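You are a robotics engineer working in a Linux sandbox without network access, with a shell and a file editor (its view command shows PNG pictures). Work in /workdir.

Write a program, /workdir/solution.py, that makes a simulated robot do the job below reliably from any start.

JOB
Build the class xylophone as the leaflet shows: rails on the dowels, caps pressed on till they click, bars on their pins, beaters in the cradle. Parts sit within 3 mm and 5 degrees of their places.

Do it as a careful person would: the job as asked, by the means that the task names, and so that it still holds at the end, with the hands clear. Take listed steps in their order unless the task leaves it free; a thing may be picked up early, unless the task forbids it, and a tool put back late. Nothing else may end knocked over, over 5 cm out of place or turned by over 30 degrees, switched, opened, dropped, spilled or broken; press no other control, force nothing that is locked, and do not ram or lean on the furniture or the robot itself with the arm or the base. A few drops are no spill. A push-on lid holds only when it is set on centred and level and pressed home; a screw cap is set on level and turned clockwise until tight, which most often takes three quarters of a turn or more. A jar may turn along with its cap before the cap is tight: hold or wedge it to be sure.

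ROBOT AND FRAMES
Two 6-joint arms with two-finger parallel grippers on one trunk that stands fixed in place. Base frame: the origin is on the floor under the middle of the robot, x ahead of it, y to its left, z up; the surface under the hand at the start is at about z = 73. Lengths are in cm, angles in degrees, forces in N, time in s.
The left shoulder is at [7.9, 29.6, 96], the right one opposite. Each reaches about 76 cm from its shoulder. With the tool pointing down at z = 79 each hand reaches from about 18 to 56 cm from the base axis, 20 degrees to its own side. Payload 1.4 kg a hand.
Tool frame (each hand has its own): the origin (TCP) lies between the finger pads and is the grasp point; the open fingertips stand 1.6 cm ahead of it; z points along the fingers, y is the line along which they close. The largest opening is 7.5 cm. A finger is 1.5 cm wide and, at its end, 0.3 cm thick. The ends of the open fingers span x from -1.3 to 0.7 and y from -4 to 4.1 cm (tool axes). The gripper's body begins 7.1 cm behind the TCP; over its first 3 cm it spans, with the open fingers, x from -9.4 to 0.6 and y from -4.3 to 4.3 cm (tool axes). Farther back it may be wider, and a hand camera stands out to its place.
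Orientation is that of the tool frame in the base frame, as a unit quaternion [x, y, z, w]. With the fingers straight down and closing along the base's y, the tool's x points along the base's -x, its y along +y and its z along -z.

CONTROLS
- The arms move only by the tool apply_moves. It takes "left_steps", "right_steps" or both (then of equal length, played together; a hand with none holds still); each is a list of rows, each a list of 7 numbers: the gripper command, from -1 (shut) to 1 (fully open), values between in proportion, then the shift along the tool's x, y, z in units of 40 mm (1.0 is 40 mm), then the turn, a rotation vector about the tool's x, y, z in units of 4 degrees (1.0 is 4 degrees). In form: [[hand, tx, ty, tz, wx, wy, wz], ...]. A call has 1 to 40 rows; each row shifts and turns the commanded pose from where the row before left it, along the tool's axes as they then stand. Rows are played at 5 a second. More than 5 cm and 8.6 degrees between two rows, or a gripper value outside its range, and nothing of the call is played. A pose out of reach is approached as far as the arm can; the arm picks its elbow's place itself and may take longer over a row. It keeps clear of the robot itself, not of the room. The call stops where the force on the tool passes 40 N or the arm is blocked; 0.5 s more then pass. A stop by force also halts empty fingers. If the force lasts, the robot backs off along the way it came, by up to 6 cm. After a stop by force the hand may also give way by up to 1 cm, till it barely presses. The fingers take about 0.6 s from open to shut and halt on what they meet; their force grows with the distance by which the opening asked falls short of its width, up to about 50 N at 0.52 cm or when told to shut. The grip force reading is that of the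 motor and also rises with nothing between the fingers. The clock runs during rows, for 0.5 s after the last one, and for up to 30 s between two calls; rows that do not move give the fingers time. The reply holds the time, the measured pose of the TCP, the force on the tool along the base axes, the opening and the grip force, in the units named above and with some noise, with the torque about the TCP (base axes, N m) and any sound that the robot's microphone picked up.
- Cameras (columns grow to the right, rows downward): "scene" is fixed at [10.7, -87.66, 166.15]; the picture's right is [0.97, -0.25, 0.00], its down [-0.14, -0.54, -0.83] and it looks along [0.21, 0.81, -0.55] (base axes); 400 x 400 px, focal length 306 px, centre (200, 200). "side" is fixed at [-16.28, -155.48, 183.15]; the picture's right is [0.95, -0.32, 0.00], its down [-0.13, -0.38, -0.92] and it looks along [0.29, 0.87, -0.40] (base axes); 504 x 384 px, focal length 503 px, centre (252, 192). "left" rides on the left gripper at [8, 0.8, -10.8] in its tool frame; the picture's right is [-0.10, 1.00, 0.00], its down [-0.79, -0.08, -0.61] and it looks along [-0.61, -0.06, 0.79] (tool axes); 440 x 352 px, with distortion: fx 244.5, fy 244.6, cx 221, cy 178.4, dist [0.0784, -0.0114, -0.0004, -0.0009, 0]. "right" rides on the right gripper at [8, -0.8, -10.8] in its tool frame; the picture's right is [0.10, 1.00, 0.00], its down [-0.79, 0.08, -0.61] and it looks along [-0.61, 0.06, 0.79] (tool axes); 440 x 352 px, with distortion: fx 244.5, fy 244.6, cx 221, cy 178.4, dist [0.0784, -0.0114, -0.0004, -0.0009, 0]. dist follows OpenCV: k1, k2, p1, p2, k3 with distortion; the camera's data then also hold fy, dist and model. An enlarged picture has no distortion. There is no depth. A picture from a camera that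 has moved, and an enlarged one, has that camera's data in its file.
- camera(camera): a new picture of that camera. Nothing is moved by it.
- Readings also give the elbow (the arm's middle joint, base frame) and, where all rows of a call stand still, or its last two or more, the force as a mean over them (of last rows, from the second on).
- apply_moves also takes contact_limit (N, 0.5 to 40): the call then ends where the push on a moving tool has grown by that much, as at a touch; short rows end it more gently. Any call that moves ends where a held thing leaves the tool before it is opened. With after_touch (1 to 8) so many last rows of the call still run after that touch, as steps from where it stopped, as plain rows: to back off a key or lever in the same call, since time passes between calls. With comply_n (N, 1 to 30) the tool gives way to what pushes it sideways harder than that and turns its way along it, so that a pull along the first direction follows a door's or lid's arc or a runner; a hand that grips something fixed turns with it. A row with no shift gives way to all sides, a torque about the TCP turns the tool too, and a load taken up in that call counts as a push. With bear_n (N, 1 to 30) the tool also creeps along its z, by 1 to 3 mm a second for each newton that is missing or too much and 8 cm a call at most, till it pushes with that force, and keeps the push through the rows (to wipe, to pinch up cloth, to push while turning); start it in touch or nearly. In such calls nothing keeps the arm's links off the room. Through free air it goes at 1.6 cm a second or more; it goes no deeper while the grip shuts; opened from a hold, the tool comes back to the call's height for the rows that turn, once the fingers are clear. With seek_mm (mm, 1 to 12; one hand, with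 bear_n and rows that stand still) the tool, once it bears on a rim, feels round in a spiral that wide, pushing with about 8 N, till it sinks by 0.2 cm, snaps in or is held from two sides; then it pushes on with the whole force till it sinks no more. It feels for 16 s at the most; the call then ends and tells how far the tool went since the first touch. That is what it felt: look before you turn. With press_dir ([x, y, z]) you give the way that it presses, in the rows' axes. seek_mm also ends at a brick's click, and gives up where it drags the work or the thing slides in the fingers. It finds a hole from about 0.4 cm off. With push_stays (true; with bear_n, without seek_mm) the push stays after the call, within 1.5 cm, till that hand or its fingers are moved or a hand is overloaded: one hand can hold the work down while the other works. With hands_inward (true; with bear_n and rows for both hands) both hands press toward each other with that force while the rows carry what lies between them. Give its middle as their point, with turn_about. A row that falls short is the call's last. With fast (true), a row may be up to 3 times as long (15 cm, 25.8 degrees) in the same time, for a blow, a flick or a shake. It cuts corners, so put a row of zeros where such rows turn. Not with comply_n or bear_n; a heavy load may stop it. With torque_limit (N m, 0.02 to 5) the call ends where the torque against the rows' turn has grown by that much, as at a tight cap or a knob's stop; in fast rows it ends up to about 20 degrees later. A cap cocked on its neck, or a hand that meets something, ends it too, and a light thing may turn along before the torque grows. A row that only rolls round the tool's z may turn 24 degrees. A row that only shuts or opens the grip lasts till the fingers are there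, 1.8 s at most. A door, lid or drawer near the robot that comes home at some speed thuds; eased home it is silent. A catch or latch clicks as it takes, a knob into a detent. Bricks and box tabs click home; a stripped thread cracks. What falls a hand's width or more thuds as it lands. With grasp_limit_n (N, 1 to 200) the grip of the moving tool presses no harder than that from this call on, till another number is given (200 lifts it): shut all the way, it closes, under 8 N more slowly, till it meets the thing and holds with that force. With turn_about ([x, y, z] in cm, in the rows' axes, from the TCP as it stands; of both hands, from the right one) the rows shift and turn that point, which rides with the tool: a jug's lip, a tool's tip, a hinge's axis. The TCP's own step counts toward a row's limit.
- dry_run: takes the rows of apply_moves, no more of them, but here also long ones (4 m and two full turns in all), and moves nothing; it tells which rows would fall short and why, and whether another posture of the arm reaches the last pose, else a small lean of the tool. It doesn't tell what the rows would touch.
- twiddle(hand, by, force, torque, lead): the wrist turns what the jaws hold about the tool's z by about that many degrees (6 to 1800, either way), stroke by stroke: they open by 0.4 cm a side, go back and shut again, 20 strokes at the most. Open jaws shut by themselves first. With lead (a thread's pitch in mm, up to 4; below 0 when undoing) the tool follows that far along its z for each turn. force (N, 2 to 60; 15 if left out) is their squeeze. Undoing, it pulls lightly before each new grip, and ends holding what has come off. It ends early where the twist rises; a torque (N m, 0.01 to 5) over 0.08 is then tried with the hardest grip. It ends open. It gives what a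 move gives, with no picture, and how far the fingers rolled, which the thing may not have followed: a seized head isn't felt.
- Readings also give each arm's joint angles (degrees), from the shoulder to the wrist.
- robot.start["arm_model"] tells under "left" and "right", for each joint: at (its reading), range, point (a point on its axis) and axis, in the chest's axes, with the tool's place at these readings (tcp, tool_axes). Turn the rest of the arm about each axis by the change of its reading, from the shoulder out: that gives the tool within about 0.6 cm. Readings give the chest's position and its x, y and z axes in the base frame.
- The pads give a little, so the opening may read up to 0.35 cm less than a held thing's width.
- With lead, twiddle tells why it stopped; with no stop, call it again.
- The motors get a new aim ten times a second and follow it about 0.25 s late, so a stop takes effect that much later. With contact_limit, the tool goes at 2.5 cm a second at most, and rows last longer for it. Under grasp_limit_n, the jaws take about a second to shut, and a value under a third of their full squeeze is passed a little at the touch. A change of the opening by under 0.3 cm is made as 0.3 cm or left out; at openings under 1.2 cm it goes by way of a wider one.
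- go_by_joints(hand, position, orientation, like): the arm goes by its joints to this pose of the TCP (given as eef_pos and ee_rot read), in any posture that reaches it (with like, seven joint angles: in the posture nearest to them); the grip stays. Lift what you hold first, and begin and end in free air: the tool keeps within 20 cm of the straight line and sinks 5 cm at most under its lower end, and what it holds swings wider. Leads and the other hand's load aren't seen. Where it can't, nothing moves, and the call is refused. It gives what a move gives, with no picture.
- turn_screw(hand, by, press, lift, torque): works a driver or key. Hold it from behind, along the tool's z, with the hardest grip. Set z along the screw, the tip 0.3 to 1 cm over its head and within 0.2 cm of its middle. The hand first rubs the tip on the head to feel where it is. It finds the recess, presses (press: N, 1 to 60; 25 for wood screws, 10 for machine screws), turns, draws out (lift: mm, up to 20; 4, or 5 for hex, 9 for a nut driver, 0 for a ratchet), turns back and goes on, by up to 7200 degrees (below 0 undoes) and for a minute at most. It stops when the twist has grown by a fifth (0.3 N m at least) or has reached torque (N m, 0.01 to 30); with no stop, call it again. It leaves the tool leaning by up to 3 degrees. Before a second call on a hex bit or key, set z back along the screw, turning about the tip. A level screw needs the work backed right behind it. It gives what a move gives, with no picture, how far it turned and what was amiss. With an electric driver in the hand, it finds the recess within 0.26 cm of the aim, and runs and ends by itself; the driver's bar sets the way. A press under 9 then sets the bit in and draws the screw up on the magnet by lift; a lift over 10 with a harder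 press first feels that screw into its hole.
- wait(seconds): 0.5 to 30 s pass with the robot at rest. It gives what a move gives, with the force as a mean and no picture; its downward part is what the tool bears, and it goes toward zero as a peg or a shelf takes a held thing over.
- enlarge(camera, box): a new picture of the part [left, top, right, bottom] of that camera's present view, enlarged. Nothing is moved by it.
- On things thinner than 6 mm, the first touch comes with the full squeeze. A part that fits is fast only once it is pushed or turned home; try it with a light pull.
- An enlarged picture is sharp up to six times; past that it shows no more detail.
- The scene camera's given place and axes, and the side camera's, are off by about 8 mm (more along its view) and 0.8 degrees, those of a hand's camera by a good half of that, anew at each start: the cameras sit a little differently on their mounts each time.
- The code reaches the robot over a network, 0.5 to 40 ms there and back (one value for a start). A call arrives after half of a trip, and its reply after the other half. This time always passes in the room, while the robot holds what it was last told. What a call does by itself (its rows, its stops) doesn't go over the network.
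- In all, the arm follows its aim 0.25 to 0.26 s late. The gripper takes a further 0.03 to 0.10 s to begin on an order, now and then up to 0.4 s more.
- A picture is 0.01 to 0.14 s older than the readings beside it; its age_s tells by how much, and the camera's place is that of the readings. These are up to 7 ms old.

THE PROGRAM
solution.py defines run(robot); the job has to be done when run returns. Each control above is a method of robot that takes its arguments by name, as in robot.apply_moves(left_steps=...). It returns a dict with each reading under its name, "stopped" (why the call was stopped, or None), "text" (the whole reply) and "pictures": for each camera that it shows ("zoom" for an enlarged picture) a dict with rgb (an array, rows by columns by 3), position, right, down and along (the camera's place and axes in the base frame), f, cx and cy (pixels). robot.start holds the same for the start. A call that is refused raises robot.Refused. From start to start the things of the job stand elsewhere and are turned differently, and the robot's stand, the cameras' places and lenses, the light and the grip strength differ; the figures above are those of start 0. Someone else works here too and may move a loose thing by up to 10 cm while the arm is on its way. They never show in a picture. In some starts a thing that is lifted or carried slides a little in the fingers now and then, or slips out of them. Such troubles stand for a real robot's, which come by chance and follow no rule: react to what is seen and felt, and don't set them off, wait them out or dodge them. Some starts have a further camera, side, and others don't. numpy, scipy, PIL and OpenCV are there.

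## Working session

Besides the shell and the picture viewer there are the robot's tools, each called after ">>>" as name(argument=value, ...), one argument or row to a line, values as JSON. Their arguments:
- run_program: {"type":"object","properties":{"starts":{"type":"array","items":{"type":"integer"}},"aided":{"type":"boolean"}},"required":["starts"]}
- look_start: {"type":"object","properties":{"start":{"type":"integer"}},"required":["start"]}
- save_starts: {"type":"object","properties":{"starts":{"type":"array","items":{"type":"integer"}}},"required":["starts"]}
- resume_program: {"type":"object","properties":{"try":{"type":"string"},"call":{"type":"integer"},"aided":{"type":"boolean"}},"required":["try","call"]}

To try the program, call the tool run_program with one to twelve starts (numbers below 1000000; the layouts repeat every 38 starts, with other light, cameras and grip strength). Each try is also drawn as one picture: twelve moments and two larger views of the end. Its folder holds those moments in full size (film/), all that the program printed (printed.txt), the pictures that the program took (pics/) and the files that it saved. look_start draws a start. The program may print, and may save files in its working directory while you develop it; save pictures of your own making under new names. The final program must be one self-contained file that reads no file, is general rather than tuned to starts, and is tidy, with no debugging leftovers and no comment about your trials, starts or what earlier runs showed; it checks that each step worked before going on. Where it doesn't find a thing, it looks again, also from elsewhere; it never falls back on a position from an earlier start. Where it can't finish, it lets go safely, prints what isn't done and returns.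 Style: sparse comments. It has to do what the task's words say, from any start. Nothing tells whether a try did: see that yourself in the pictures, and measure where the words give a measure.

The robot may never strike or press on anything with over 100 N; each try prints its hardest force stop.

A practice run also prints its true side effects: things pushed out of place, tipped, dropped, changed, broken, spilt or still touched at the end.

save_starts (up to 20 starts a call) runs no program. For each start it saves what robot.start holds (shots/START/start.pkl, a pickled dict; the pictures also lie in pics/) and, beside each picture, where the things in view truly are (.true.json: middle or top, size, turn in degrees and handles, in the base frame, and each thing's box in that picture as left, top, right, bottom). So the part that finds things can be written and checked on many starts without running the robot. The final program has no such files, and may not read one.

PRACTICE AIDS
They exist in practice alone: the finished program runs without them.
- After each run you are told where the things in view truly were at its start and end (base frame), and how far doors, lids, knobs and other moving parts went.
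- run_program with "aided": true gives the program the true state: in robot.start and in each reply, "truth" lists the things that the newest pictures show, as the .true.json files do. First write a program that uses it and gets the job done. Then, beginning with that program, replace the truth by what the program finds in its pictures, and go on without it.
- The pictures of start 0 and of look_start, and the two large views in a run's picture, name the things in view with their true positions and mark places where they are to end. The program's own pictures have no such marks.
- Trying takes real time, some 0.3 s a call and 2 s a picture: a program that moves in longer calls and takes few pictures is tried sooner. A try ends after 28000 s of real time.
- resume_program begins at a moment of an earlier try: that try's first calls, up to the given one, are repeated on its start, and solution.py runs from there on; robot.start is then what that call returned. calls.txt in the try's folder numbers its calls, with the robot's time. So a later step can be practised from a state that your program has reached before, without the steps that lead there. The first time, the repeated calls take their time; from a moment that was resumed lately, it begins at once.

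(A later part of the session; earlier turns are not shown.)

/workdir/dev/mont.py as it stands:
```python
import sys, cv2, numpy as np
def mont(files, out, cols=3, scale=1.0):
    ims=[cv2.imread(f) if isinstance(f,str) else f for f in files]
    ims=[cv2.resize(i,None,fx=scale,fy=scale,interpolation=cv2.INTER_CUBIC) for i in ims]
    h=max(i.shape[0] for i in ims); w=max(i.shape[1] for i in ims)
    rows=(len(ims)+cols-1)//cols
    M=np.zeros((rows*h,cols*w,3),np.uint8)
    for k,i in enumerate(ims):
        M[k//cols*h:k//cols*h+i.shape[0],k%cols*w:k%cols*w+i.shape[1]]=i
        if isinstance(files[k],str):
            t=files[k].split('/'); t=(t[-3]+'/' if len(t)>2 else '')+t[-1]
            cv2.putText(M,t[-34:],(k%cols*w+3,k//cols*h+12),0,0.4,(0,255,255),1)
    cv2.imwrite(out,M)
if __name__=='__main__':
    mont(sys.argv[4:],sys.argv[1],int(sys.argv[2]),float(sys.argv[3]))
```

View /workdir/tmp/a.png

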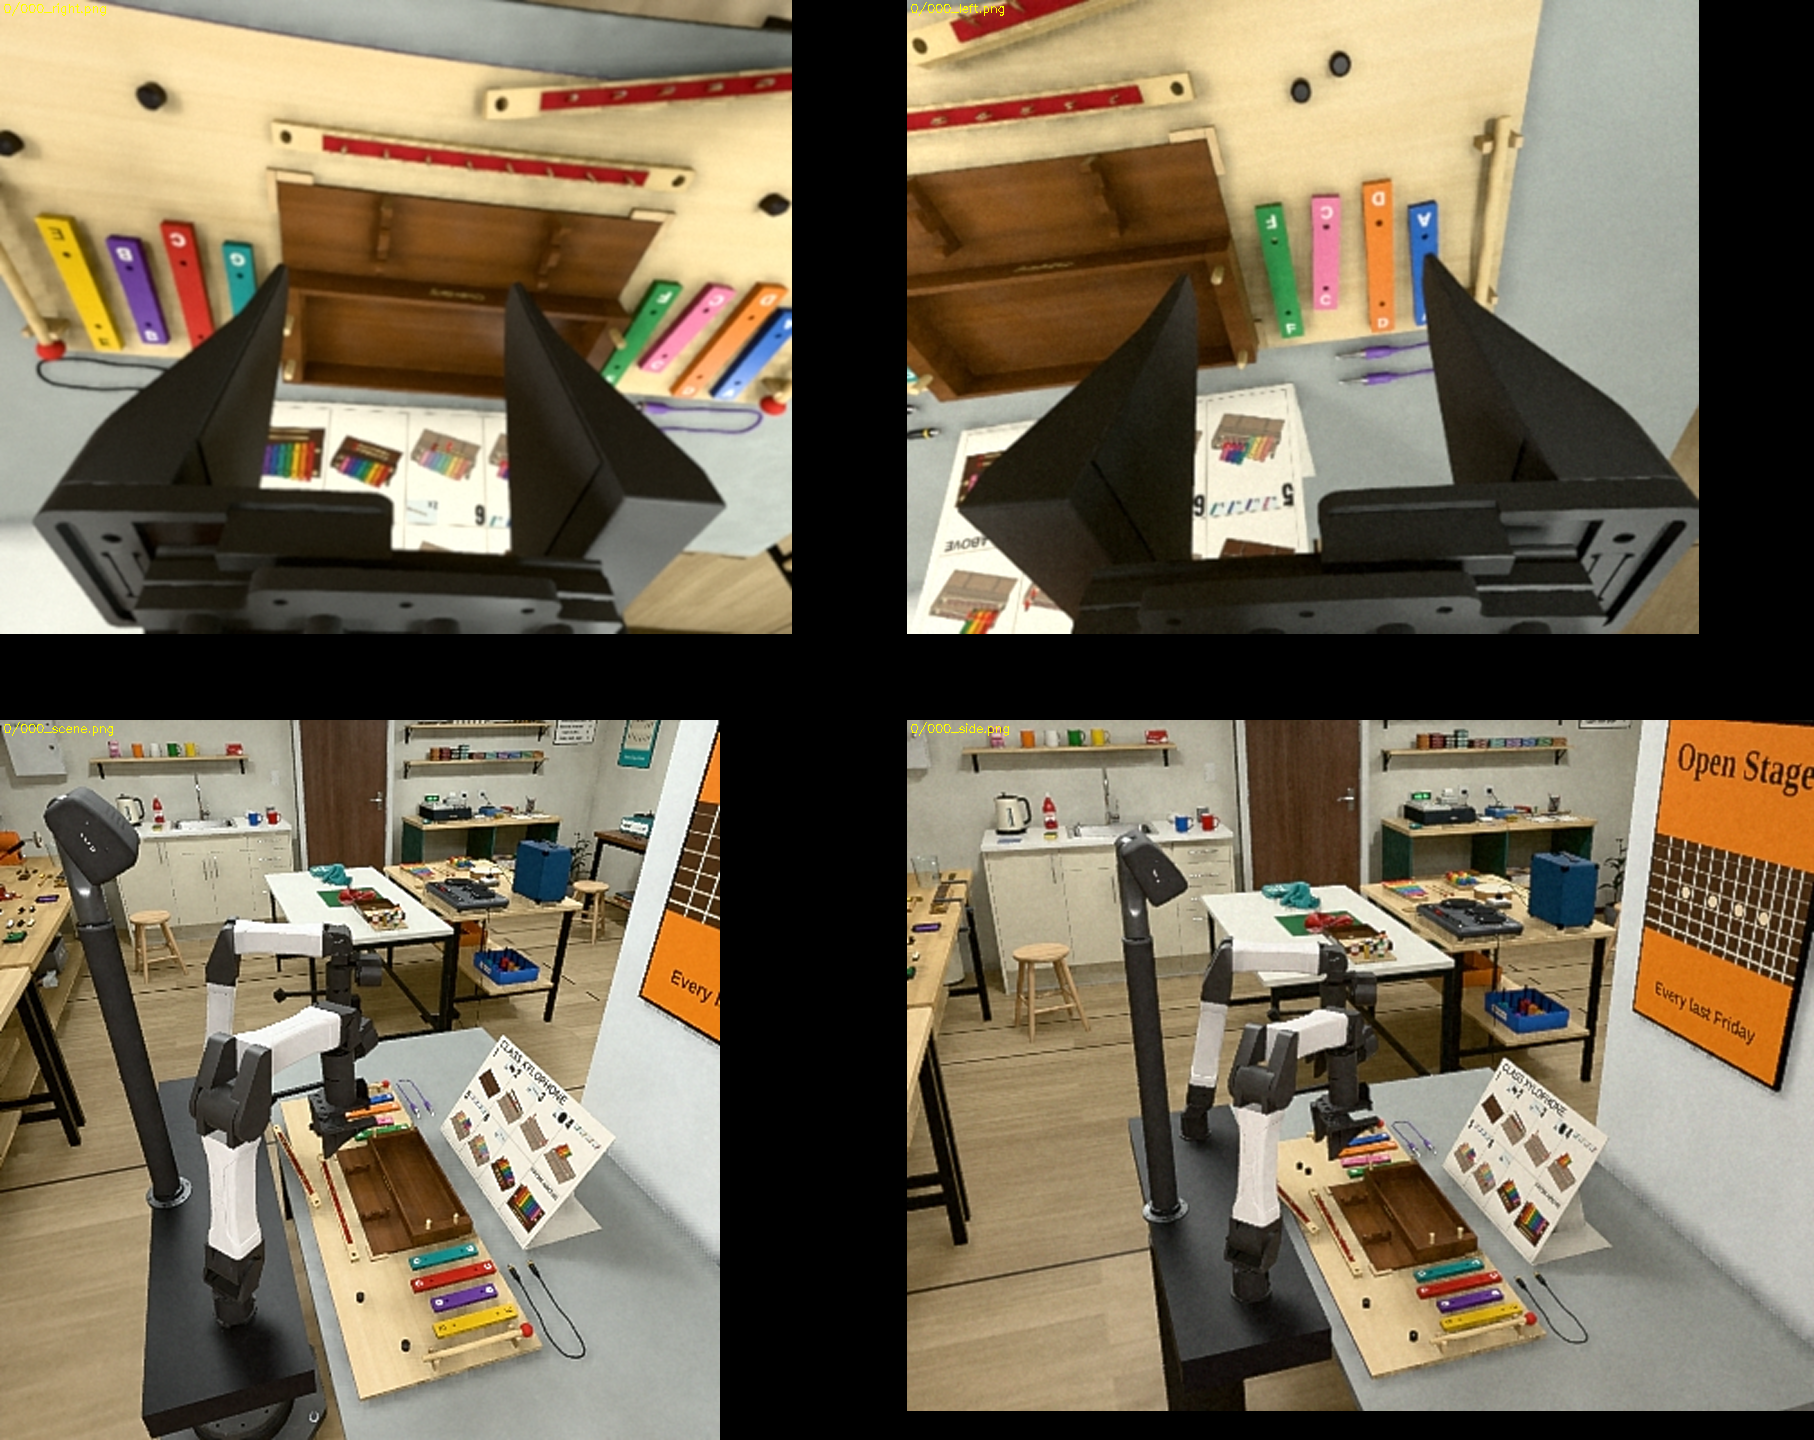

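```bash
cd /workdir; cat > dev/truth.py <<'E'
import json
def truth(s):
    T={}
    for c in ['scene','right','left','side']:
        try: d=json.load(open(f'/workdir/shots/{s}/pics/000_{c}.true.json'))
        except: continue
        for t in d['things']:
            T[(t['name'],tuple(t.get('centre',t.get('top',[]))))]=t
    return list(T.values())
if __name__=='__main__':
  import pickle
  for s in range(38):
    T=truth(s)
    d=pickle.load(open(f'/workdir/shots/{s}/start.pkl','rb'))
    print('==',s,list(d['pictures']),d['left_eef_pos'],d['right_eef_pos'],d['chest position'])
    for key in ['board','box','rail','bar','beater','cap']:
        print('  ',key,' '.join((t['name'][:3] if key=='bar' else '')+'(%.1f %.1f %.1f|%d%s)'%(*t['centre'],t['yaw'],'' if t['tilt']==0 else ' T%d'%t['tilt']) for t in T if t['name'].endswith(key)))
    o=[t for t in T if not any(t['name'].endswith(k) for k in ['board','box','rail','bar','beater','cap'])]
    if o: print('   other',o)
E
python3 dev/truth.py
```

```text
== 0 ['scene', 'right', 'left', 'side'] [32.17, 23.03, 102.34] [25.61, -9.22, 99.97] [0.01, 0.0, 95.99]
   board 
   box 
   rail (22.5 14.3 75.6|98 T20) (29.3 -1.0 75.7|-90)
   bar red(46.7 -26.6 74.7|-90) ora(46.7 29.5 74.7|-90) yel(46.7 -36.4 74.7|-90) gre(46.7 19.7 74.7|-90) tea(46.7 -21.7 74.7|-90) blu(47.9 33.9 74.7|93) pur(46.7 -31.5 74.7|-90) pin(45.1 24.3 74.7|84)
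   beater (44.9 39.2 76.1|91 T90) (44.8 -41.2 76.1|91 T90)
   cap (30.7 23.9 75.0|81) (29.4 27.0 75.0|-72) (28.0 -26.1 75.0|169) (33.0 -37.4 75.0|25)
== 1 ['scene', 'right', 'left', 'side'] [27.25, 44.87, 96.23] [29.48, -15.55, 101.68] [0.02, 0.0, 96.01]
   board (49.6 -11.0 74.8|-90)
   box 
   rail (35.3 -11.0 75.7|-90) (39.3 -11.0 75.7|-90)
   bar red(56.7 -36.6 74.7|-90) ora(56.7 19.5 74.7|-90) yel(56.7 -46.4 74.7|-90) gre(37.6 21.4 74.7|91) tea(56.7 -31.7 74.7|-90) blu(56.7 24.4 74.7|-90) pur(40.9 -42.2 74.7|-31) pin(56.7 14.6 74.7|-90)
   beater (54.9 29.2 76.1|90 T90) (54.8 -51.2 76.1|90 T90)
   cap (45.1 25.3 75.0|-124) (34.5 10.5 75.0|-150) (31.4 -27.6 73.8|-102)
== 2 ['scene', 'right', 'left', 'side'] [35.05, 18.22, 96.52] [31.04, -11.97, 96.48] [0.01, 0.02, 96.02]
   board 
   box 
   rail (35.3 -1.0 75.7|-90) (39.3 -1.0 75.7|-90)
   bar red(56.7 -26.6 74.7|-90) ora(51.3 28.8 74.7|89) yel(56.7 -36.4 74.7|-90) gre(56.7 19.7 74.7|-90) tea(60.3 -22.4 74.7|91) blu(56.7 34.4 74.7|-90) pur(56.7 -31.5 74.7|-90) pin(50.9 23.8 74.7|-86)
   beater (54.9 39.2 76.1|91 T90) (54.8 -41.2 76.1|91 T90)
   cap (37.2 19.8 75.0|145) (42.4 24.8 75.0|105) (44.4 -35.1 75.0|-9) (47.5 -32.0 75.0|-96)
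== 3 ['scene', 'right', 'left', 'side'] [30.44, 13.46, 98.54] [30.82, -12.68, 96.55] [-0.01, -0.01, 96.01]
   board 
   box 
   rail (25.3 -6.0 75.7|-90) (29.3 -6.0 75.7|-90)
   bar red(38.3 -30.6 74.7|90) ora(46.7 24.5 74.7|-90) yel(47.1 -39.3 74.7|-110) gre(46.7 14.7 74.7|-90) tea(46.7 -26.7 74.7|-90) blu(46.7 29.4 74.7|-90) pur(30.7 -41.3 74.7|-6) pin(46.7 19.6 74.7|-90)
   beater (44.9 34.2 76.1|91 T90) (44.8 -46.2 76.1|91 T90)
   cap (29.1 27.0 75.0|144) (37.7 29.4 75.0|-103) (25.7 -30.7 75.0|47) (34.7 -38.6 75.0|-180)
== 4 ['scene', 'right', 'left', 'side'] [27.2, 3.3, 98.55] [34.21, -19.66, 96.48] [0.0, -0.0, 96.02]
   board (39.6 -11.0 74.8|-90)
   box (43.9 -11.0 77.3|-90)
   rail (25.3 -11.0 75.7|-90) (29.5 -6.5 75.7|-91)
   bar red(46.7 -36.6 74.7|-90) ora(37.4 18.6 74.7|91) yel(51.1 -46.4 74.7|-91) gre(46.7 9.7 74.7|-90) tea(46.7 -31.7 74.7|-90) blu(46.7 24.4 74.7|-90) pur(29.8 -42.2 74.7|-111) pin(46.7 14.6 74.7|-90)
   beater (44.9 29.2 76.1|91 T90) (44.8 -51.2 76.1|91 T90)
   cap (24.7 15.4 75.0|-40) (36.9 25.6 75.0|-146)
== 5 ['scene', 'right', 'left', 'side'] [29.6, 26.27, 101.27] [26.75, -5.67, 96.43] [-0.01, 0.0, 95.99]
   board 
   box 
   rail (25.3 4.0 75.7|-90) (29.3 4.0 75.7|-90)
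   bar red(46.7 -21.6 74.7|-90) ora(46.7 34.5 74.7|-90) yel(46.7 -31.4 74.7|-90) gre(46.7 24.7 74.7|-90) tea(41.8 -16.2 74.7|-93) blu(46.7 39.4 74.7|-90) pur(46.7 -26.5 74.7|-90) pin(26.6 35.1 74.7|-96)
   beater (44.9 44.2 76.1|91 T90) (44.8 -36.2 76.1|91 T90)
   cap (37.1 30.8 75.0|127) (32.1 42.8 75.0|-178) (29.2 -30.6 75.0|-4) (34.4 -27.3 75.0|-3)
== 6 ['scene', 'right', 'left', 'side'] [32.81, 21.89, 99.58] [26.93, -3.86, 96.52] [0.0, -0.01, 96.0]
   board (39.6 4.0 74.8|-90)
   box 
   rail (25.3 4.0 75.7|-90) (29.3 4.0 75.7|-90)
   bar red(46.7 -21.6 74.7|-90) ora(46.7 34.5 74.7|-90) yel(46.7 -31.4 74.7|-90) gre(46.7 24.7 74.7|-90) tea(46.7 -16.7 74.7|-90) blu(46.7 39.4 74.7|-90) pur(46.7 -26.5 74.7|-90) pin(46.7 29.6 74.7|-90)
   beater (44.9 44.2 76.1|91 T90) (44.8 -36.2 76.1|91 T90)
   cap (29.7 26.1 75.0|5) (23.4 -16.3 75.0|7) (33.6 -30.4 75.0|11)
== 7 ['scene', 'right', 'left', 'side'] [27.05, 45.15, 101.61] [33.93, -19.4, 96.44] [-0.0, 0.01, 95.99]
   board 
   box 
   rail (35.3 -6.0 75.7|-90) (39.3 -6.0 75.7|-90)
   bar red(56.7 -31.6 74.7|-90) ora(56.7 24.5 74.7|-90) yel(56.7 -41.4 74.7|-90) gre(56.7 14.7 74.7|-90) tea(58.4 -27.2 74.7|-87) blu(56.7 29.4 74.7|-90) pur(56.7 -36.5 74.7|-90) pin(56.7 19.6 74.7|-90)
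   beater (54.9 34.2 76.1|91 T90) (54.8 -46.2 76.1|91 T90)
   cap (41.4 19.3 75.0|-45) (36.9 20.1 75.0|-86) (32.2 -21.6 73.8|-80) (40.8 -41.4 75.0|67)
== 8 ['scene', 'right', 'left', 'side'] [29.39, 15.98, 98.95] [26.74, -6.05, 96.49] [-0.0, 0.01, 96.01]
   board 
   box 
   rail (25.3 -1.0 75.7|-90) (29.3 -1.0 75.7|-90)
   bar red(46.7 -26.6 74.7|-90) ora(46.7 29.5 74.7|-90) yel(46.7 -36.4 74.7|-90) gre(46.7 19.7 74.7|-90) tea(46.7 -21.7 74.7|-90) blu(46.7 34.4 74.7|-90) pur(46.7 -31.5 74.7|-90) pin(29.0 23.1 74.7|-30)
   beater (44.9 39.2 76.1|91 T90) (44.9 -41.2 76.1|91 T90)
   cap (30.3 35.2 75.0|80) (21.5 6.4 73.8|99) (22.2 -18.6 73.8|75) (28.8 -27.0 75.0|66)
== 9 ['scene', 'right', 'left', 'side'] [30.89, 13.14, 96.44] [34.91, -18.65, 96.45] [0.0, 0.0, 96.0]
   board 
   box 
   rail (30.3 -6.0 75.7|-90) (34.3 -6.0 75.7|-90)
   bar red(51.7 -31.6 74.7|-90) ora(51.7 24.5 74.7|-90) yel(51.7 -41.4 74.7|-90) gre(51.7 14.7 74.7|-90) tea(51.7 -26.7 74.7|-90) blu(51.7 29.4 74.7|-90) pur(51.7 -36.5 74.7|-90) pin(51.7 19.6 74.7|-90)
   beater (49.9 34.2 76.1|91 T90) (49.8 -46.2 76.1|91 T90)
   cap (41.6 29.9 75.0|-52) (42.4 20.0 75.0|-72) (40.4 -34.6 75.0|-43) (35.0 -41.8 75.0|180)
== 10 ['scene', 'right', 'left', 'side'] [34.82, 19.1, 96.45] [30.9, -12.36, 99.95] [-0.0, -0.02, 95.97]
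   board (34.6 -1.0 74.8|-90)
   box (38.9 -1.0 77.3|-90)
   rail (20.3 -1.0 75.7|-90) (24.3 -1.0 75.7|-90)
   bar red(41.7 -26.6 74.7|-90) ora(41.7 29.5 74.7|-90) yel(41.7 -36.4 74.7|-90) gre(41.7 19.7 74.7|-90) tea(41.7 -21.7 74.7|-90) blu(41.7 34.4 74.7|-90) pur(41.7 -31.5 74.7|-90) pin(41.7 24.6 74.7|-90)
   beater (39.9 39.2 76.1|91 T90) (39.8 -41.2 76.1|91 T90)
   cap (30.3 33.5 75.0|170) (31.0 -36.8 75.0|-164)
== 11 ['scene', 'right', 'left', 'side'] [30.95, 12.3, 96.45] [30.22, -13.99, 96.45] [-0.03, -0.01, 96.01]
   board 
   box 
   rail (30.3 -1.0 75.7|-90) (34.3 -1.0 75.7|-90)
   bar red(51.7 -26.6 74.7|-90) ora(51.7 29.5 74.7|-90) yel(51.7 -36.4 74.7|-90) gre(51.7 19.7 74.7|-90) tea(51.7 -21.7 74.7|-90) blu(51.7 34.4 74.7|-90) pur(51.7 -31.5 74.7|-90) pin(39.0 23.3 74.7|165)
   beater (49.9 39.2 76.1|91 T90) (49.8 -41.2 76.1|91 T90)
   cap (27.2 -3.1 73.8|-178) (33.1 32.9 75.0|3) (35.8 -31.8 75.0|87) (28.5 -25.9 75.0|-168)
== 12 ['scene', 'right', 'left', 'side'] [32.24, 23.03, 96.45] [31.95, -10.11, 96.46] [0.01, 0.01, 96.02]
   board (39.6 -1.0 74.8|-90)
   box (43.9 -1.0 77.3|-90)
   rail (25.3 -1.0 75.7|-90) (29.1 13.9 75.7|-89)
   bar red(46.7 -26.6 74.7|-90) ora(46.7 29.5 74.7|-90) yel(46.7 -36.4 74.7|-90) gre(46.7 19.7 74.7|-90) tea(46.7 -21.7 74.7|-90) blu(46.7 34.4 74.7|-90) pur(32.1 -32.0 74.7|-95) pin(46.7 24.6 74.7|-90)
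   beater (44.9 39.2 76.1|91 T90) (44.8 -41.2 76.1|91 T90)
   cap (31.9 37.5 75.0|-96) (31.5 -27.0 75.0|-114)
== 13 ['scene', 'right', 'left', 'side'] [26.87, 4.65, 96.57] [30.79, -24.68, 99.8] [-0.01, -0.0, 95.99]
   board 
   box 
   rail (19.7 -16.4 73.4|-90 T135) (27.5 -5.0 75.7|-95)
   bar red(46.7 -36.6 74.7|-90) ora(46.7 19.5 74.7|-90) yel(46.7 -46.4 74.7|-90) gre(46.7 9.7 74.7|-90) tea(30.2 -44.4 74.7|89) blu(46.7 24.4 74.7|-90) pur(46.7 -41.5 74.7|-90) pin(46.7 14.6 74.7|-90)
   beater (44.9 29.2 76.1|91 T90) (44.8 -51.2 76.1|91 T90)
   cap (32.1 20.6 75.0|-45) (31.2 24.5 75.0|10) (29.0 -31.5 75.0|54) (29.5 -35.7 75.0|66)
== 14 ['scene', 'right', 'left', 'side'] [31.97, 9.32, 96.52] [30.91, -12.6, 96.48] [-0.0, -0.01, 96.0]
   board 
   box 
   rail (35.3 -6.0 75.7|-90) (39.3 -6.0 75.7|-90)
   bar red(56.1 -32.3 74.7|85) ora(56.7 24.5 74.7|-90) yel(56.7 -41.4 74.7|-90) gre(56.7 14.7 74.7|-90) tea(56.7 -26.7 74.7|-90) blu(56.7 29.4 74.7|-90) pur(37.2 -36.9 74.7|19) pin(56.7 19.6 74.7|-90)
   beater (54.9 34.2 76.1|91 T90) (54.8 -46.2 76.1|91 T90)
   cap (46.0 15.3 75.0|109) (39.2 23.6 75.0|115) (44.4 -37.9 75.0|-35) (64.3 -50.2 73.8|153)
== 15 ['scene', 'right', 'left', 'side'] [31.23, 12.27, 96.43] [31.4, -11.44, 96.43] [0.0, 0.01, 96.0]
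   board 
   box 
   rail (30.3 -6.0 75.7|-90) (34.3 -6.0 75.7|-90)
   bar red(51.7 -31.6 74.7|-90) ora(51.7 24.5 74.7|-90) yel(51.7 -41.4 74.7|-90) gre(54.7 14.8 74.7|-88) tea(51.7 -26.7 74.7|-90) blu(38.8 23.3 74.7|5) pur(51.7 -36.5 74.7|-90) pin(58.3 28.7 74.7|-88)
   beater (49.9 34.2 76.1|91 T90) (49.8 -46.2 76.1|91 T90)
   cap (33.6 14.4 75.0|-132) (41.5 14.0 75.0|145) (35.7 -42.5 75.0|-158) (41.1 -25.7 75.0|-167)
== 16 ['scene', 'right', 'left', 'side'] [27.82, 43.86, 100.82] [24.42, -48.35, 96.22] [0.01, -0.0, 96.01]
   board 
   box 
   rail (33.7 -17.3 75.7|-91) (39.3 -11.0 75.7|-90)
   bar red(56.7 -36.6 74.7|-90) ora(34.5 15.7 74.7|179) yel(56.7 -46.4 74.7|-90) gre(56.7 9.7 74.7|-90) tea(56.7 -31.7 74.7|-90) blu(56.7 24.4 74.7|-90) pur(56.7 -41.5 74.7|-90) pin(54.5 16.3 74.7|87)
   beater (54.9 29.2 76.1|90 T90) (54.8 -51.2 76.1|90 T90)
   cap (45.7 18.6 75.0|143) (33.7 -36.7 75.0|-23)
== 17 ['scene', 'right', 'left', 'side'] [29.91, 39.99, 96.23] [28.34, -27.33, 96.38] [-0.0, 0.0, 96.0]
   board (44.6 -16.0 74.8|-90)
   box (48.9 -16.0 77.3|-90)
   rail (30.3 -16.0 75.7|-90) (34.3 -16.0 75.7|-90)
   bar red(51.7 -41.6 74.7|-90) ora(35.7 15.7 74.7|111) yel(51.7 -51.4 74.7|-90) gre(51.7 4.7 74.7|-90) tea(51.7 -36.7 74.7|-90) blu(57.4 18.9 74.7|-91) pur(51.7 -46.5 74.7|-90) pin(51.7 9.6 74.7|-90)
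   beater (49.9 24.2 76.1|91 T90) (49.8 -56.2 76.1|91 T90)
   cap (26.5 -32.9 73.8|-82) (34.9 -41.8 75.0|-91)
== 18 ['scene', 'right', 'left', 'side'] [30.37, 13.62, 96.49] [30.57, -13.01, 96.43] [0.03, 0.0, 95.99]
   board 
   box 
   rail (29.5 3.4 75.7|-85) (34.3 -6.0 75.7|-90)
   bar red(51.7 -31.6 74.7|-90) ora(49.1 24.0 74.7|94) yel(51.7 -41.4 74.7|-90) gre(51.7 14.7 74.7|-90) tea(34.4 -33.8 74.7|-85) blu(57.3 29.6 74.7|83) pur(59.0 -36.4 74.7|100) pin(51.7 19.6 74.7|-90)
   beater (49.9 34.2 76.1|91 T90) (49.8 -46.2 76.1|91 T90)
   cap (37.8 24.1 75.0|122) (38.9 30.6 75.0|113) (33.0 -27.4 75.0|-56) (57.0 -50.1 73.8|30)
== 19 ['scene', 'right', 'left', 'side'] [27.8, 44.16, 102.03] [24.21, -47.83, 99.67] [0.0, 0.02, 95.98]
   board 
   box 
   rail (35.3 -11.0 75.7|-90) (39.3 -11.0 75.7|-90)
   bar red(56.7 -36.6 74.7|-90) ora(56.7 19.5 74.7|-90) yel(56.7 -46.4 74.7|-90) gre(56.7 9.7 74.7|-90) tea(56.7 -31.7 74.7|-90) blu(56.7 24.4 74.7|-90) pur(56.7 -41.5 74.7|-90) pin(56.7 14.6 74.7|-90)
   beater (54.9 29.2 76.1|91 T90) (54.8 -51.2 76.1|91 T90)
   cap (47.7 24.2 75.0|164) (37.8 20.9 75.0|-88) (44.4 -46.6 75.0|142) (67.9 -42.2 73.8|140 T88)
== 20 ['scene', 'right', 'left', 'side'] [34.23, 19.62, 96.5] [31.7, -9.26, 96.55] [-0.0, 0.01, 96.02]
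   board (39.6 -1.0 74.8|-90)
   box 
   rail (25.3 -1.0 75.7|-90) (29.3 -1.0 75.7|-90)
   bar red(46.7 -26.6 74.7|-90) ora(26.5 29.8 74.7|23) yel(46.7 -36.4 74.7|-90) gre(46.7 19.7 74.7|-90) tea(46.7 -21.7 74.7|-90) blu(46.7 34.4 74.7|-90) pur(25.6 -28.7 74.7|-146) pin(42.5 26.7 74.7|74)
   beater (44.9 39.2 76.1|91 T90) (44.9 -41.2 76.1|91 T90)
   cap (33.7 34.7 75.0|-178) (32.2 -20.3 75.0|-60) (49.5 -32.8 75.0|-155)
== 21 ['scene', 'right', 'left', 'side'] [27.21, 3.39, 96.5] [31.07, -24.21, 99.64] [-0.0, -0.03, 95.99]
   board 
   box 
   rail (25.3 -16.0 75.7|-90) (29.3 -16.0 75.7|-90)
   bar red(46.7 -41.6 74.7|-90) ora(46.7 14.5 74.7|-90) yel(50.2 -45.7 74.7|89) gre(46.7 4.7 74.7|-90) tea(46.7 -36.7 74.7|-90) blu(43.8 19.2 74.7|-98) pur(26.9 -46.6 74.7|41) pin(31.2 20.5 74.7|5)
   beater (44.9 24.2 76.1|90 T90) (44.8 -56.2 76.1|90 T90)
   cap (26.3 14.4 75.0|-156) (22.1 -6.8 73.8|126) (39.9 -45.6 75.0|125) (52.6 -59.9 73.8|-85)
== 22 ['scene', 'right', 'left', 'side'] [31.39, 11.8, 96.44] [30.93, -12.25, 96.43] [0.01, -0.01, 96.01]
   board 
   box 
   rail (30.3 -6.0 75.7|-90) (34.3 -6.0 75.7|-90)
   bar red(51.7 -31.6 74.7|-90) ora(51.7 24.5 74.7|-90) yel(51.7 -41.4 74.7|-90) gre(51.7 14.7 74.7|-90) tea(51.7 -26.7 74.7|-90) blu(51.7 29.4 74.7|-90) pur(51.7 -36.5 74.7|-90) pin(33.5 25.5 74.7|-94)
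   beater (49.9 34.2 76.1|91 T90) (49.8 -46.2 76.1|91 T90)
   cap (45.1 18.0 75.0|92) (31.1 13.6 75.0|149) (34.8 -38.1 75.0|50) (29.2 -26.1 75.0|-71)
== 23 ['scene', 'right', 'left', 'side'] [31.58, 10.58, 96.47] [32.48, -22.49, 96.47] [-0.01, 0.01, 95.99]
   board 
   box 
   rail (30.3 -11.0 75.7|-90) (34.3 -11.0 75.7|-90)
   bar red(51.7 -36.6 74.7|-90) ora(51.7 19.5 74.7|-90) yel(51.7 -46.4 74.7|-90) gre(51.7 9.7 74.7|-90) tea(34.0 -35.7 74.7|61) blu(51.7 24.4 74.7|-90) pur(51.7 -41.5 74.7|-90) pin(51.7 14.6 74.7|-90)
   beater (49.9 29.2 76.1|91 T90) (49.8 -51.2 76.1|91 T90)
   cap (32.9 22.7 75.0|-91) (29.2 15.7 75.0|-163) (35.1 -47.8 75.0|-68) (38.4 -45.3 75.0|179)
== 24 ['scene', 'right', 'left', 'side'] [21.7, 51.14, 96.24] [29.52, -40.56, 96.12] [-0.02, -0.01, 96.0]
   board 
   box 
   rail (30.3 4.0 75.7|-90) (26.3 -7.4 74.5|88)
   bar red(51.7 -21.6 74.7|-90) ora(35.8 41.0 74.7|-8) yel(51.7 -31.4 74.7|-90) gre(51.7 24.7 74.7|-90) tea(51.7 -16.7 74.7|-90) blu(51.7 39.4 74.7|-90) pur(51.7 -26.5 74.7|-90) pin(58.5 29.3 74.7|-88)
   beater (49.9 44.2 76.1|91 T90) (49.8 -36.2 76.1|91 T90)
   cap (35.2 -28.5 75.0|-91) (33.9 -17.9 75.0|109)
   other [{'name': 'black power lead', 'centre': [66.1, -34.2, 73.3], 'corners': [[64.5, -40.8, 73.2], [67.7, -41.3, 73.2], [68.2, -25.6, 73.6], [64.0, -25.6, 73.6]], 'top_z': 73.6}, {'name': 'black power plug', 'centre': [64.0, -23.0, 73.6], 'size': [1.2, 1.2, 3.8], 'yaw': 0.0, 'tilt': 90, 'foot_top_z': [72.8, 74.3]}]
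== 25 ['scene', 'right', 'left', 'side'] [31.83, 23.56, 99.95] [28.15, -42.96, 96.31] [0.0, 0.0, 96.01]
   board 
   box 
   rail (30.3 4.0 75.7|-90) (34.3 4.0 75.7|-90)
   bar red(51.7 -21.6 74.7|-90) ora(51.7 34.5 74.7|-90) yel(51.7 -31.4 74.7|-90) gre(51.7 24.7 74.7|-90) tea(32.6 -26.2 74.7|-27) blu(36.5 34.9 74.7|-178) pur(51.7 -26.5 74.7|-90) pin(51.7 29.6 74.7|-90)
   beater (49.9 44.2 76.1|90 T90) (49.8 -36.2 76.1|90 T90)
   cap (34.1 22.9 75.0|-82) (26.2 22.0 73.8|102) (40.7 -31.1 75.0|10) (41.8 -26.0 75.0|48)
== 26 ['scene', 'right', 'left', 'side'] [27.41, 0.98, 96.54] [29.77, -26.01, 96.46] [-0.0, -0.01, 95.99]
   board (39.6 -16.0 74.8|-90)
   box 
   rail (25.3 -16.0 75.7|-90) (29.3 -16.0 75.7|-90)
   bar red(46.7 -41.6 74.7|-90) ora(46.7 14.5 74.7|-90) yel(40.2 -51.8 74.7|91) gre(46.7 4.7 74.7|-90) tea(25.4 -42.7 74.7|24) blu(46.7 19.4 74.7|-90) pur(46.7 -46.5 74.7|-90) pin(52.9 9.1 74.7|-85)
   beater (44.9 24.2 76.1|91 T90) (44.8 -56.2 76.1|91 T90)
   cap (34.5 12.7 75.0|125) (21.6 -13.8 73.8|112) (36.6 -46.4 75.0|-139)
== 27 ['scene', 'right', 'left', 'side'] [29.94, 15.11, 102.61] [34.84, -18.45, 96.46] [0.01, -0.0, 96.0]
   board 
   box 
   rail (35.3 -6.0 75.7|-90) (39.3 -6.0 75.7|-90)
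   bar red(49.3 -32.3 74.7|-90) ora(56.7 24.5 74.7|-90) yel(56.7 -41.4 74.7|-90) gre(56.7 14.7 74.7|-90) tea(56.7 -26.7 74.7|-90) blu(38.3 27.0 74.7|-116) pur(53.6 -37.0 74.7|85) pin(56.7 19.6 74.7|-90)
   beater (54.9 34.2 76.1|91 T90) (54.8 -46.2 76.1|91 T90)
   cap (46.9 17.0 75.0|-103) (70.0 18.5 73.8|118 T88) (45.4 -42.4 75.0|53) (33.9 -32.0 75.0|71)
== 28 ['scene', 'right', 'left', 'side'] [29.69, 40.37, 96.19] [21.16, -51.06, 96.31] [-0.01, -0.01, 95.98]
   board 
   box 
   rail (24.7 -8.9 75.7|89) (29.3 -16.0 75.7|-90)
   bar red(46.7 -41.6 74.7|-90) ora(29.5 18.8 74.7|-85) yel(46.7 -51.4 74.7|-90) gre(46.7 4.7 74.7|-90) tea(46.7 -36.7 74.7|-90) blu(48.9 28.5 73.5|-88) pur(46.7 -46.5 74.7|-90) pin(46.7 9.6 74.7|-90)
   beater (44.9 24.2 76.1|91 T90) (44.8 -56.2 76.1|91 T90)
   cap (36.1 -47.9 75.0|11) (29.4 -39.6 75.0|-34)
   other [{'name': 'purple patch lead', 'centre': [61.1, 23.0, 73.3], 'corners': [[59.0, 16.2, 73.6], [63.2, 16.2, 73.6], [62.5, 28.5, 73.2], [59.2, 28.3, 73.2]], 'top_z': 73.7}, {'name': 'black power plug', 'centre': [59.0, -43.0, 73.6], 'size': [1.2, 1.2, 3.8], 'yaw': 0.0, 'tilt': 90, 'foot_top_z': [72.8, 74.3]}]
== 29 ['scene', 'right', 'left', 'side'] [26.67, 5.44, 99.76] [33.02, -21.58, 96.47] [-0.01, 0.0, 96.0]
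   board 
   box 
   rail (22.1 -29.0 75.5|-97 T20) (29.3 -6.0 75.7|-90)
   bar red(46.7 -31.6 74.7|-90) ora(46.7 24.5 74.7|-90) yel(46.7 -41.4 74.7|-90) gre(24.7 20.3 74.7|-14) tea(46.7 -26.7 74.7|-90) blu(46.7 29.4 74.7|-90) pur(46.7 -36.5 74.7|-90) pin(49.5 15.7 74.7|-81)
   beater (44.9 34.2 76.1|91 T90) (44.8 -46.2 76.1|91 T90)
   cap (31.7 28.4 75.0|-9) (37.9 16.0 75.0|132) (24.7 -9.3 75.0|-12) (29.1 -37.0 75.0|36)
== 30 ['scene', 'right', 'left', 'side'] [29.29, 41.13, 96.23] [33.08, -25.76, 96.4] [0.01, -0.0, 96.01]
   board (49.6 -11.0 74.8|-90)
   box 
   rail (35.3 -11.0 75.7|-90) (39.3 -11.0 75.7|-90)
   bar red(56.7 -36.6 74.7|-90) ora(37.4 17.8 74.7|-54) yel(56.7 -46.4 74.7|-90) gre(56.7 9.7 74.7|-90) tea(37.8 -37.5 74.7|149) blu(56.7 24.4 74.7|-90) pur(56.7 -41.5 74.7|-90) pin(56.7 14.6 74.7|-90)
   beater (54.9 29.2 76.1|90 T90) (54.8 -51.2 76.1|90 T90)
   cap (65.8 21.5 75.0|64) (39.8 -47.1 75.0|-111) (58.7 -55.0 73.8|-117)
== 31 ['scene', 'right', 'left', 'side'] [31.23, 11.65, 98.66] [30.81, -12.61, 96.49] [-0.01, -0.01, 96.0]
   board 
   box 
   rail (30.3 -6.0 75.7|-90) (34.3 -6.0 75.7|-90)
   bar red(29.1 -32.9 74.7|-20) ora(51.7 24.5 74.7|-90) yel(51.7 -41.4 74.7|-90) gre(36.3 18.0 74.7|-76) tea(51.7 -26.7 74.7|-90) blu(51.7 29.4 74.7|-90) pur(51.7 -36.5 74.7|-90) pin(51.7 19.6 74.7|-90)
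   beater (49.9 34.2 76.1|90 T90) (49.8 -46.2 76.1|90 T90)
   cap (38.2 29.9 75.0|159) (37.5 23.7 75.0|142) (40.6 -38.3 75.0|-144) (36.6 -43.1 75.0|-165)
== 32 ['scene', 'right', 'left', 'side'] [30.88, 12.48, 96.5] [29.66, -15.33, 99.89] [0.02, -0.0, 96.0]
   board 
   box 
   rail (35.3 -11.0 75.7|-90) (39.3 -11.0 75.7|-90)
   bar red(62.0 -39.6 74.7|-81) ora(56.7 19.5 74.7|-90) yel(56.7 -46.4 74.7|-90) gre(56.7 9.7 74.7|-90) tea(50.7 -31.8 74.7|82) blu(56.7 24.4 74.7|-90) pur(37.9 -44.7 74.7|-62) pin(56.7 14.6 74.7|-90)
   beater (54.9 29.2 76.1|91 T90) (54.8 -51.2 76.1|91 T90)
   cap (41.7 19.8 75.0|71) (34.6 8.4 75.0|-46) (48.9 -41.6 75.0|-12) (37.8 -33.2 75.0|-38)
== 33 ['scene', 'right', 'left', 'side'] [26.44, 45.77, 100.37] [35.06, -18.05, 96.48] [0.01, -0.0, 96.0]
   board (39.6 -6.0 74.8|-90)
   box (43.9 -6.0 77.3|-90)
   rail (25.3 -6.0 75.7|-90) (29.3 -6.0 75.7|-90)
   bar red(46.7 -31.6 74.7|-90) ora(46.7 24.5 74.7|-90) yel(46.7 -41.4 74.7|-90) gre(46.7 14.7 74.7|-90) tea(46.7 -26.7 74.7|-90) blu(46.7 29.4 74.7|-90) pur(46.7 -36.5 74.7|-90) pin(46.7 19.6 74.7|-90)
   beater (44.9 34.2 76.1|91 T90) (44.8 -46.2 76.1|91 T90)
   cap (32.3 20.7 75.0|-63) (30.5 -29.1 75.0|13)
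== 34 ['scene', 'right', 'left', 'side'] [29.38, 41.52, 96.32] [22.11, -50.0, 101.98] [0.0, -0.01, 96.0]
   board 
   box 
   rail (34.8 -14.1 75.7|88) (39.3 -16.0 75.7|-90)
   bar red(56.7 -41.6 74.7|-90) ora(56.7 14.5 74.7|-90) yel(56.7 -51.4 74.7|-90) gre(43.0 10.2 74.7|-10) tea(56.7 -36.7 74.7|-90) blu(56.7 19.4 74.7|-90) pur(61.7 -46.2 74.7|-86) pin(56.7 9.6 74.7|-90)
   beater (54.9 24.2 76.1|91 T90) (54.8 -56.2 76.1|91 T90)
   cap (38.0 13.9 75.0|112) (37.8 -45.0 75.0|23)
== 35 ['scene', 'right', 'left', 'side'] [28.16, 43.36, 96.14] [35.19, -17.76, 96.5] [-0.01, 0.01, 96.0]
   board 
   box 
   rail (30.3 -11.0 75.7|-90) (34.3 -11.0 75.7|-90)
   bar red(51.7 -36.6 74.7|-90) ora(51.7 19.5 74.7|-90) yel(51.7 -46.4 74.7|-90) gre(51.7 9.7 74.7|-90) tea(51.7 -31.7 74.7|-90) blu(51.7 24.4 74.7|-90) pur(51.7 -41.5 74.7|-90) pin(51.7 14.6 74.7|-90)
   beater (49.9 29.2 76.1|91 T90) (49.8 -51.2 76.1|91 T90)
   cap (39.1 17.5 75.0|139) (33.8 14.0 75.0|-153) (35.3 -41.1 75.0|-5) (61.0 -41.7 75.0|102)
== 36 ['scene', 'right', 'left', 'side'] [30.17, 14.31, 96.46] [25.45, -47.25, 96.21] [-0.02, -0.02, 96.01]
   board 
   box 
   rail (30.3 -6.0 75.7|-90) (34.3 -6.0 75.7|-90)
   bar red(51.7 -31.6 74.7|-90) ora(51.7 24.5 74.7|-90) yel(51.7 -41.4 74.7|-90) gre(51.7 14.7 74.7|-90) tea(51.7 -26.7 74.7|-90) blu(51.7 29.4 74.7|-90) pur(51.7 -36.5 74.7|-90) pin(31.8 22.9 74.7|166)
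   beater (49.9 34.2 76.1|91 T90) (49.8 -46.2 76.1|91 T90)
   cap (33.5 14.2 75.0|69) (49.2 19.7 75.0|18) (34.7 -29.6 75.0|-118) (62.3 -38.4 73.8|57)
== 37 ['scene', 'right', 'left', 'side'] [32.8, 22.16, 99.09] [29.34, -41.33, 96.05] [0.0, -0.0, 96.01]
   board 
   box 
   rail (35.3 4.0 75.7|-90) (39.3 4.0 75.7|-90)
   bar red(56.7 -21.6 74.7|-90) ora(56.7 34.5 74.7|-90) yel(56.7 -31.4 74.7|-90) gre(56.7 24.7 74.7|-90) tea(36.0 -25.9 74.7|134) blu(56.7 39.4 74.7|-90) pur(56.7 -26.5 74.7|-90) pin(56.7 29.6 74.7|-90)
   beater (54.9 44.2 76.1|91 T90) (54.8 -36.2 76.1|91 T90)
   cap (48.3 48.4 73.8|-164) (45.7 33.3 75.0|-163) (44.9 -20.2 75.0|-159) (52.1 -16.4 75.0|177)
```

```bash
cd /workdir; python3 dev/mont.py tmp/a.png 5 0.95 $(for i in $(seq 0 19); do echo shots/$i/pics/000_scene.png; done); cat > solution.py <<'E'
def run(robot):
    r=robot.enlarge(camera='scene', box=[240,170,350,300])
    print(r['text']); print({k:(v if k!='rgb' else v.shape) for k,v in r['pictures']['zoom'].items()})
    r=robot.enlarge(camera='scene', box=[245,175,310,240])
    r=robot.enlarge(camera='scene', box=[275,205,340,270])
    r=robot.enlarge(camera='scene', box=[255,235,320,300])
    r=robot.enlarge(camera='right', box=[140,20,300,150])
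    print(r['text']); print({k:(v if k!='rgb' else v.shape) for k,v in r['pictures']['zoom'].items()})
    r=robot.enlarge(camera='right', box=[0,0,440,352])
    print(r['text']); print({k:(v if k!='rgb' else v.shape) for k,v in r['pictures']['zoom'].items()})
    print(dir(robot))
    print(robot.start.get('truth'))
E
```

```text
(no output)
```

>>> run_program(
  starts=[0],
  aided=true,
)

```text
start 0: the program ran to its end; ended at 0 s after 6 calls; force stops 0; side effects: none; picture: runs/004_start0/film.png
truly, at the start (base frame, cm): pinned felt rail middle [22.5, 14.3, 75.6], turned 98.0 degrees; pinned felt rail middle [29.3, -1.0, 75.7], turned -90.0 degrees; red note bar middle [46.7, -26.6, 74.7], turned -90.0 degrees; orange note bar middle [46.7, 29.5, 74.7], turned -90.0 degrees; yellow note bar middle [46.7, -36.4, 74.7], turned -90.0 degrees; green note bar middle [46.7, 19.7, 74.7], turned -90.0 degrees; teal note bar middle [46.7, -21.7, 74.7], turned -90.0 degrees; blue note bar middle [47.9, 33.9, 74.7], turned 93.0 degrees; purple note bar middle [46.7, -31.5, 74.7], turned -90.0 degrees; pink note bar middle [45.1, 24.3, 74.7], turned 84.0 degrees; xylophone beater middle [44.9, 39.2, 76.1], turned 91.0 degrees; xylophone beater middle [44.8, -41.2, 76.1], turned 91.0 degrees; black dowel cap middle [30.7, 23.9, 75.0], turned 81.0 degrees; black dowel cap middle [29.4, 27.0, 75.0], turned -72.0 degrees; black dowel cap middle [28.0, -26.1, 75.0], turned 169.0 degrees; black dowel cap middle [33.0, -37.4, 75.0], turned 25.0 degrees
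truly, at the end (base frame, cm): pinned felt rail middle [22.5, 14.3, 75.6], turned 98.0 degrees; pinned felt rail middle [29.3, -1.0, 75.7], turned -90.0 degrees; red note bar middle [46.7, -26.6, 74.7], turned -90.0 degrees; orange note bar middle [46.7, 29.5, 74.7], turned -90.0 degrees; yellow note bar middle [46.7, -36.4, 74.7], turned -90.0 degrees; green note bar middle [46.7, 19.7, 74.7], turned -90.0 degrees; teal note bar middle [46.7, -21.7, 74.7], turned -90.0 degrees; blue note bar middle [47.9, 33.9, 74.7], turned 93.0 degrees; purple note bar middle [46.7, -31.5, 74.7], turned -90.0 degrees; pink note bar middle [45.1, 24.3, 74.7], turned 84.0 degrees; xylophone beater middle [44.9, 39.2, 76.1], turned 91.0 degrees; xylophone beater middle [44.8, -41.2, 76.1], turned 91.0 degrees; black dowel cap middle [30.7, 23.9, 75.0], turned 81.0 degrees; black dowel cap middle [29.4, 27.0, 75.0], turned -72.0 degrees; black dowel cap middle [28.0, -26.1, 75.0], turned 169.0 degrees; black dowel cap middle [33.0, -37.4, 75.0], turned 25.0 degrees
', '__getstate__', '__gt__', '__hash__', '__init__', '__init_subclass__', '__le__', '__lt__', '__module__', '__ne__', '__new__', '__reduce__', '__reduce_ex__', '__repr__', '__setattr__', '__sizeof__', '__static_attributes__', '__str__', '__subclasshook__', '__weakref__', '_answer', '_n', 'start']
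[{'name': 'pinned felt rail', 'centre': [22.5, 14.3, 75.6], 'size': [33.5, 1.8, 3.1], 'yaw': 98.0, 'tilt': 20, 'foot_top_z': [73.0, 78.3]}, {'name': 'pinned felt rail', 'centre': [29.3, -1.0, 75.7], 'size': [33.5, 1.8, 3.1], 'yaw': -90.0, 'tilt': 0, 'foot_top_z': [74.2, 77.3]}, {'name': 'red note bar', 'centre': [46.7, -26.6, 74.7], 'size': [2.5, 17.0, 1.1], 'yaw': -90.0, 'tilt': 0, 'foot_top_z': [74.2, 75.3]}, {'name': 'orange note bar', 'centre': [46.7, 29.5, 74.7], 'size': [2.5, 16.3, 1.1], 'yaw': -90.0, 'tilt': 0, 'foot_top_z': [74.2, 75.3]}, {'name': 'yellow note bar', 'centre': [46.7, -36.4, 74.7], 'size': [2.5, 15.6, 1.1], 'yaw': -90.0, 'tilt': 0, 'foot_top_z': [74.2, 75.3]}, {'name': 'green note bar', 'centre': [46.7, 19.7, 74.7], 'size': [2.5, 14.9, 1.1], 'yaw': -90.0, 'tilt': 0, 'foot_top_z': [74.2, 75.3]}, {'name': 'teal note bar', 'centre': [46.7, -21.7, 74.7], 'size': [2.5, 14.1, 1.1], 'yaw': -90.0, 'tilt': 0, 'foot_top_z': [74.2, 75.3]}, {'name': 'blue note bar', 'centre': [47.9, 33.9, 74.7], 'size': [2.5, 13.4, 1.1], 'yaw': 93.0, 'tilt': 0, 'foot_top_z': [74.2, 75.3]}, {'name': 'purple note bar', 'centre': [46.7, -31.5, 74.7], 'size': [2.5, 12.7, 1.1], 'yaw': -90.0, 'tilt': 0, 'foot_top_z': [74.2, 75.3]}, {'name': 'pink note bar', 'centre': [45.1, 24.3, 74.7], 'size': [2.5, 12.0, 1.1], 'yaw': 84.0, 'tilt': 0, 'foot_top_z': [74.2, 75.3]}, {'name': 'xylophone beater', 'centre': [44.9, 39.2, 76.1], 'size': [2.4, 2.4, 20.5], 'yaw': 91.0, 'tilt': 90, 'foot_top_z': [74.9, 77.3]}, {'name': 'xylophone beater', 'centre': [44.8, -41.2, 76.1], 'size': [2.4, 2.4, 20.5], 'yaw': 91.0, 'tilt': 90, 'foot_top_z': [74.9, 77.3]}, {'name': 'black dowel cap', 'centre': [30.7, 23.9, 75.0], 'size': [1.6, 1.6, 1.6], 'yaw': 81.0, 'tilt': 0, 'foot_top_z': [74.2, 75.8]}, {'name': 'black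 dowel cap', 'centre': [29.4, 27.0, 75.0], 'size': [1.6, 1.6, 1.6], 'yaw': -72.0, 'tilt': 0, 'foot_top_z': [74.2, 75.8]}, {'name': 'black dowel cap', 'centre': [28.0, -26.1, 75.0], 'size': [1.6, 1.6, 1.6], 'yaw': 169.0, 'tilt': 0, 'foot_top_z': [74.2, 75.8]}, {'name': 'black dowel cap', 'centre': [33.0, -37.4, 75.0], 'size': [1.6, 1.6, 1.6], 'yaw': 25.0, 'tilt': 0, 'foot_top_z': [74.2, 75.8]}]
```

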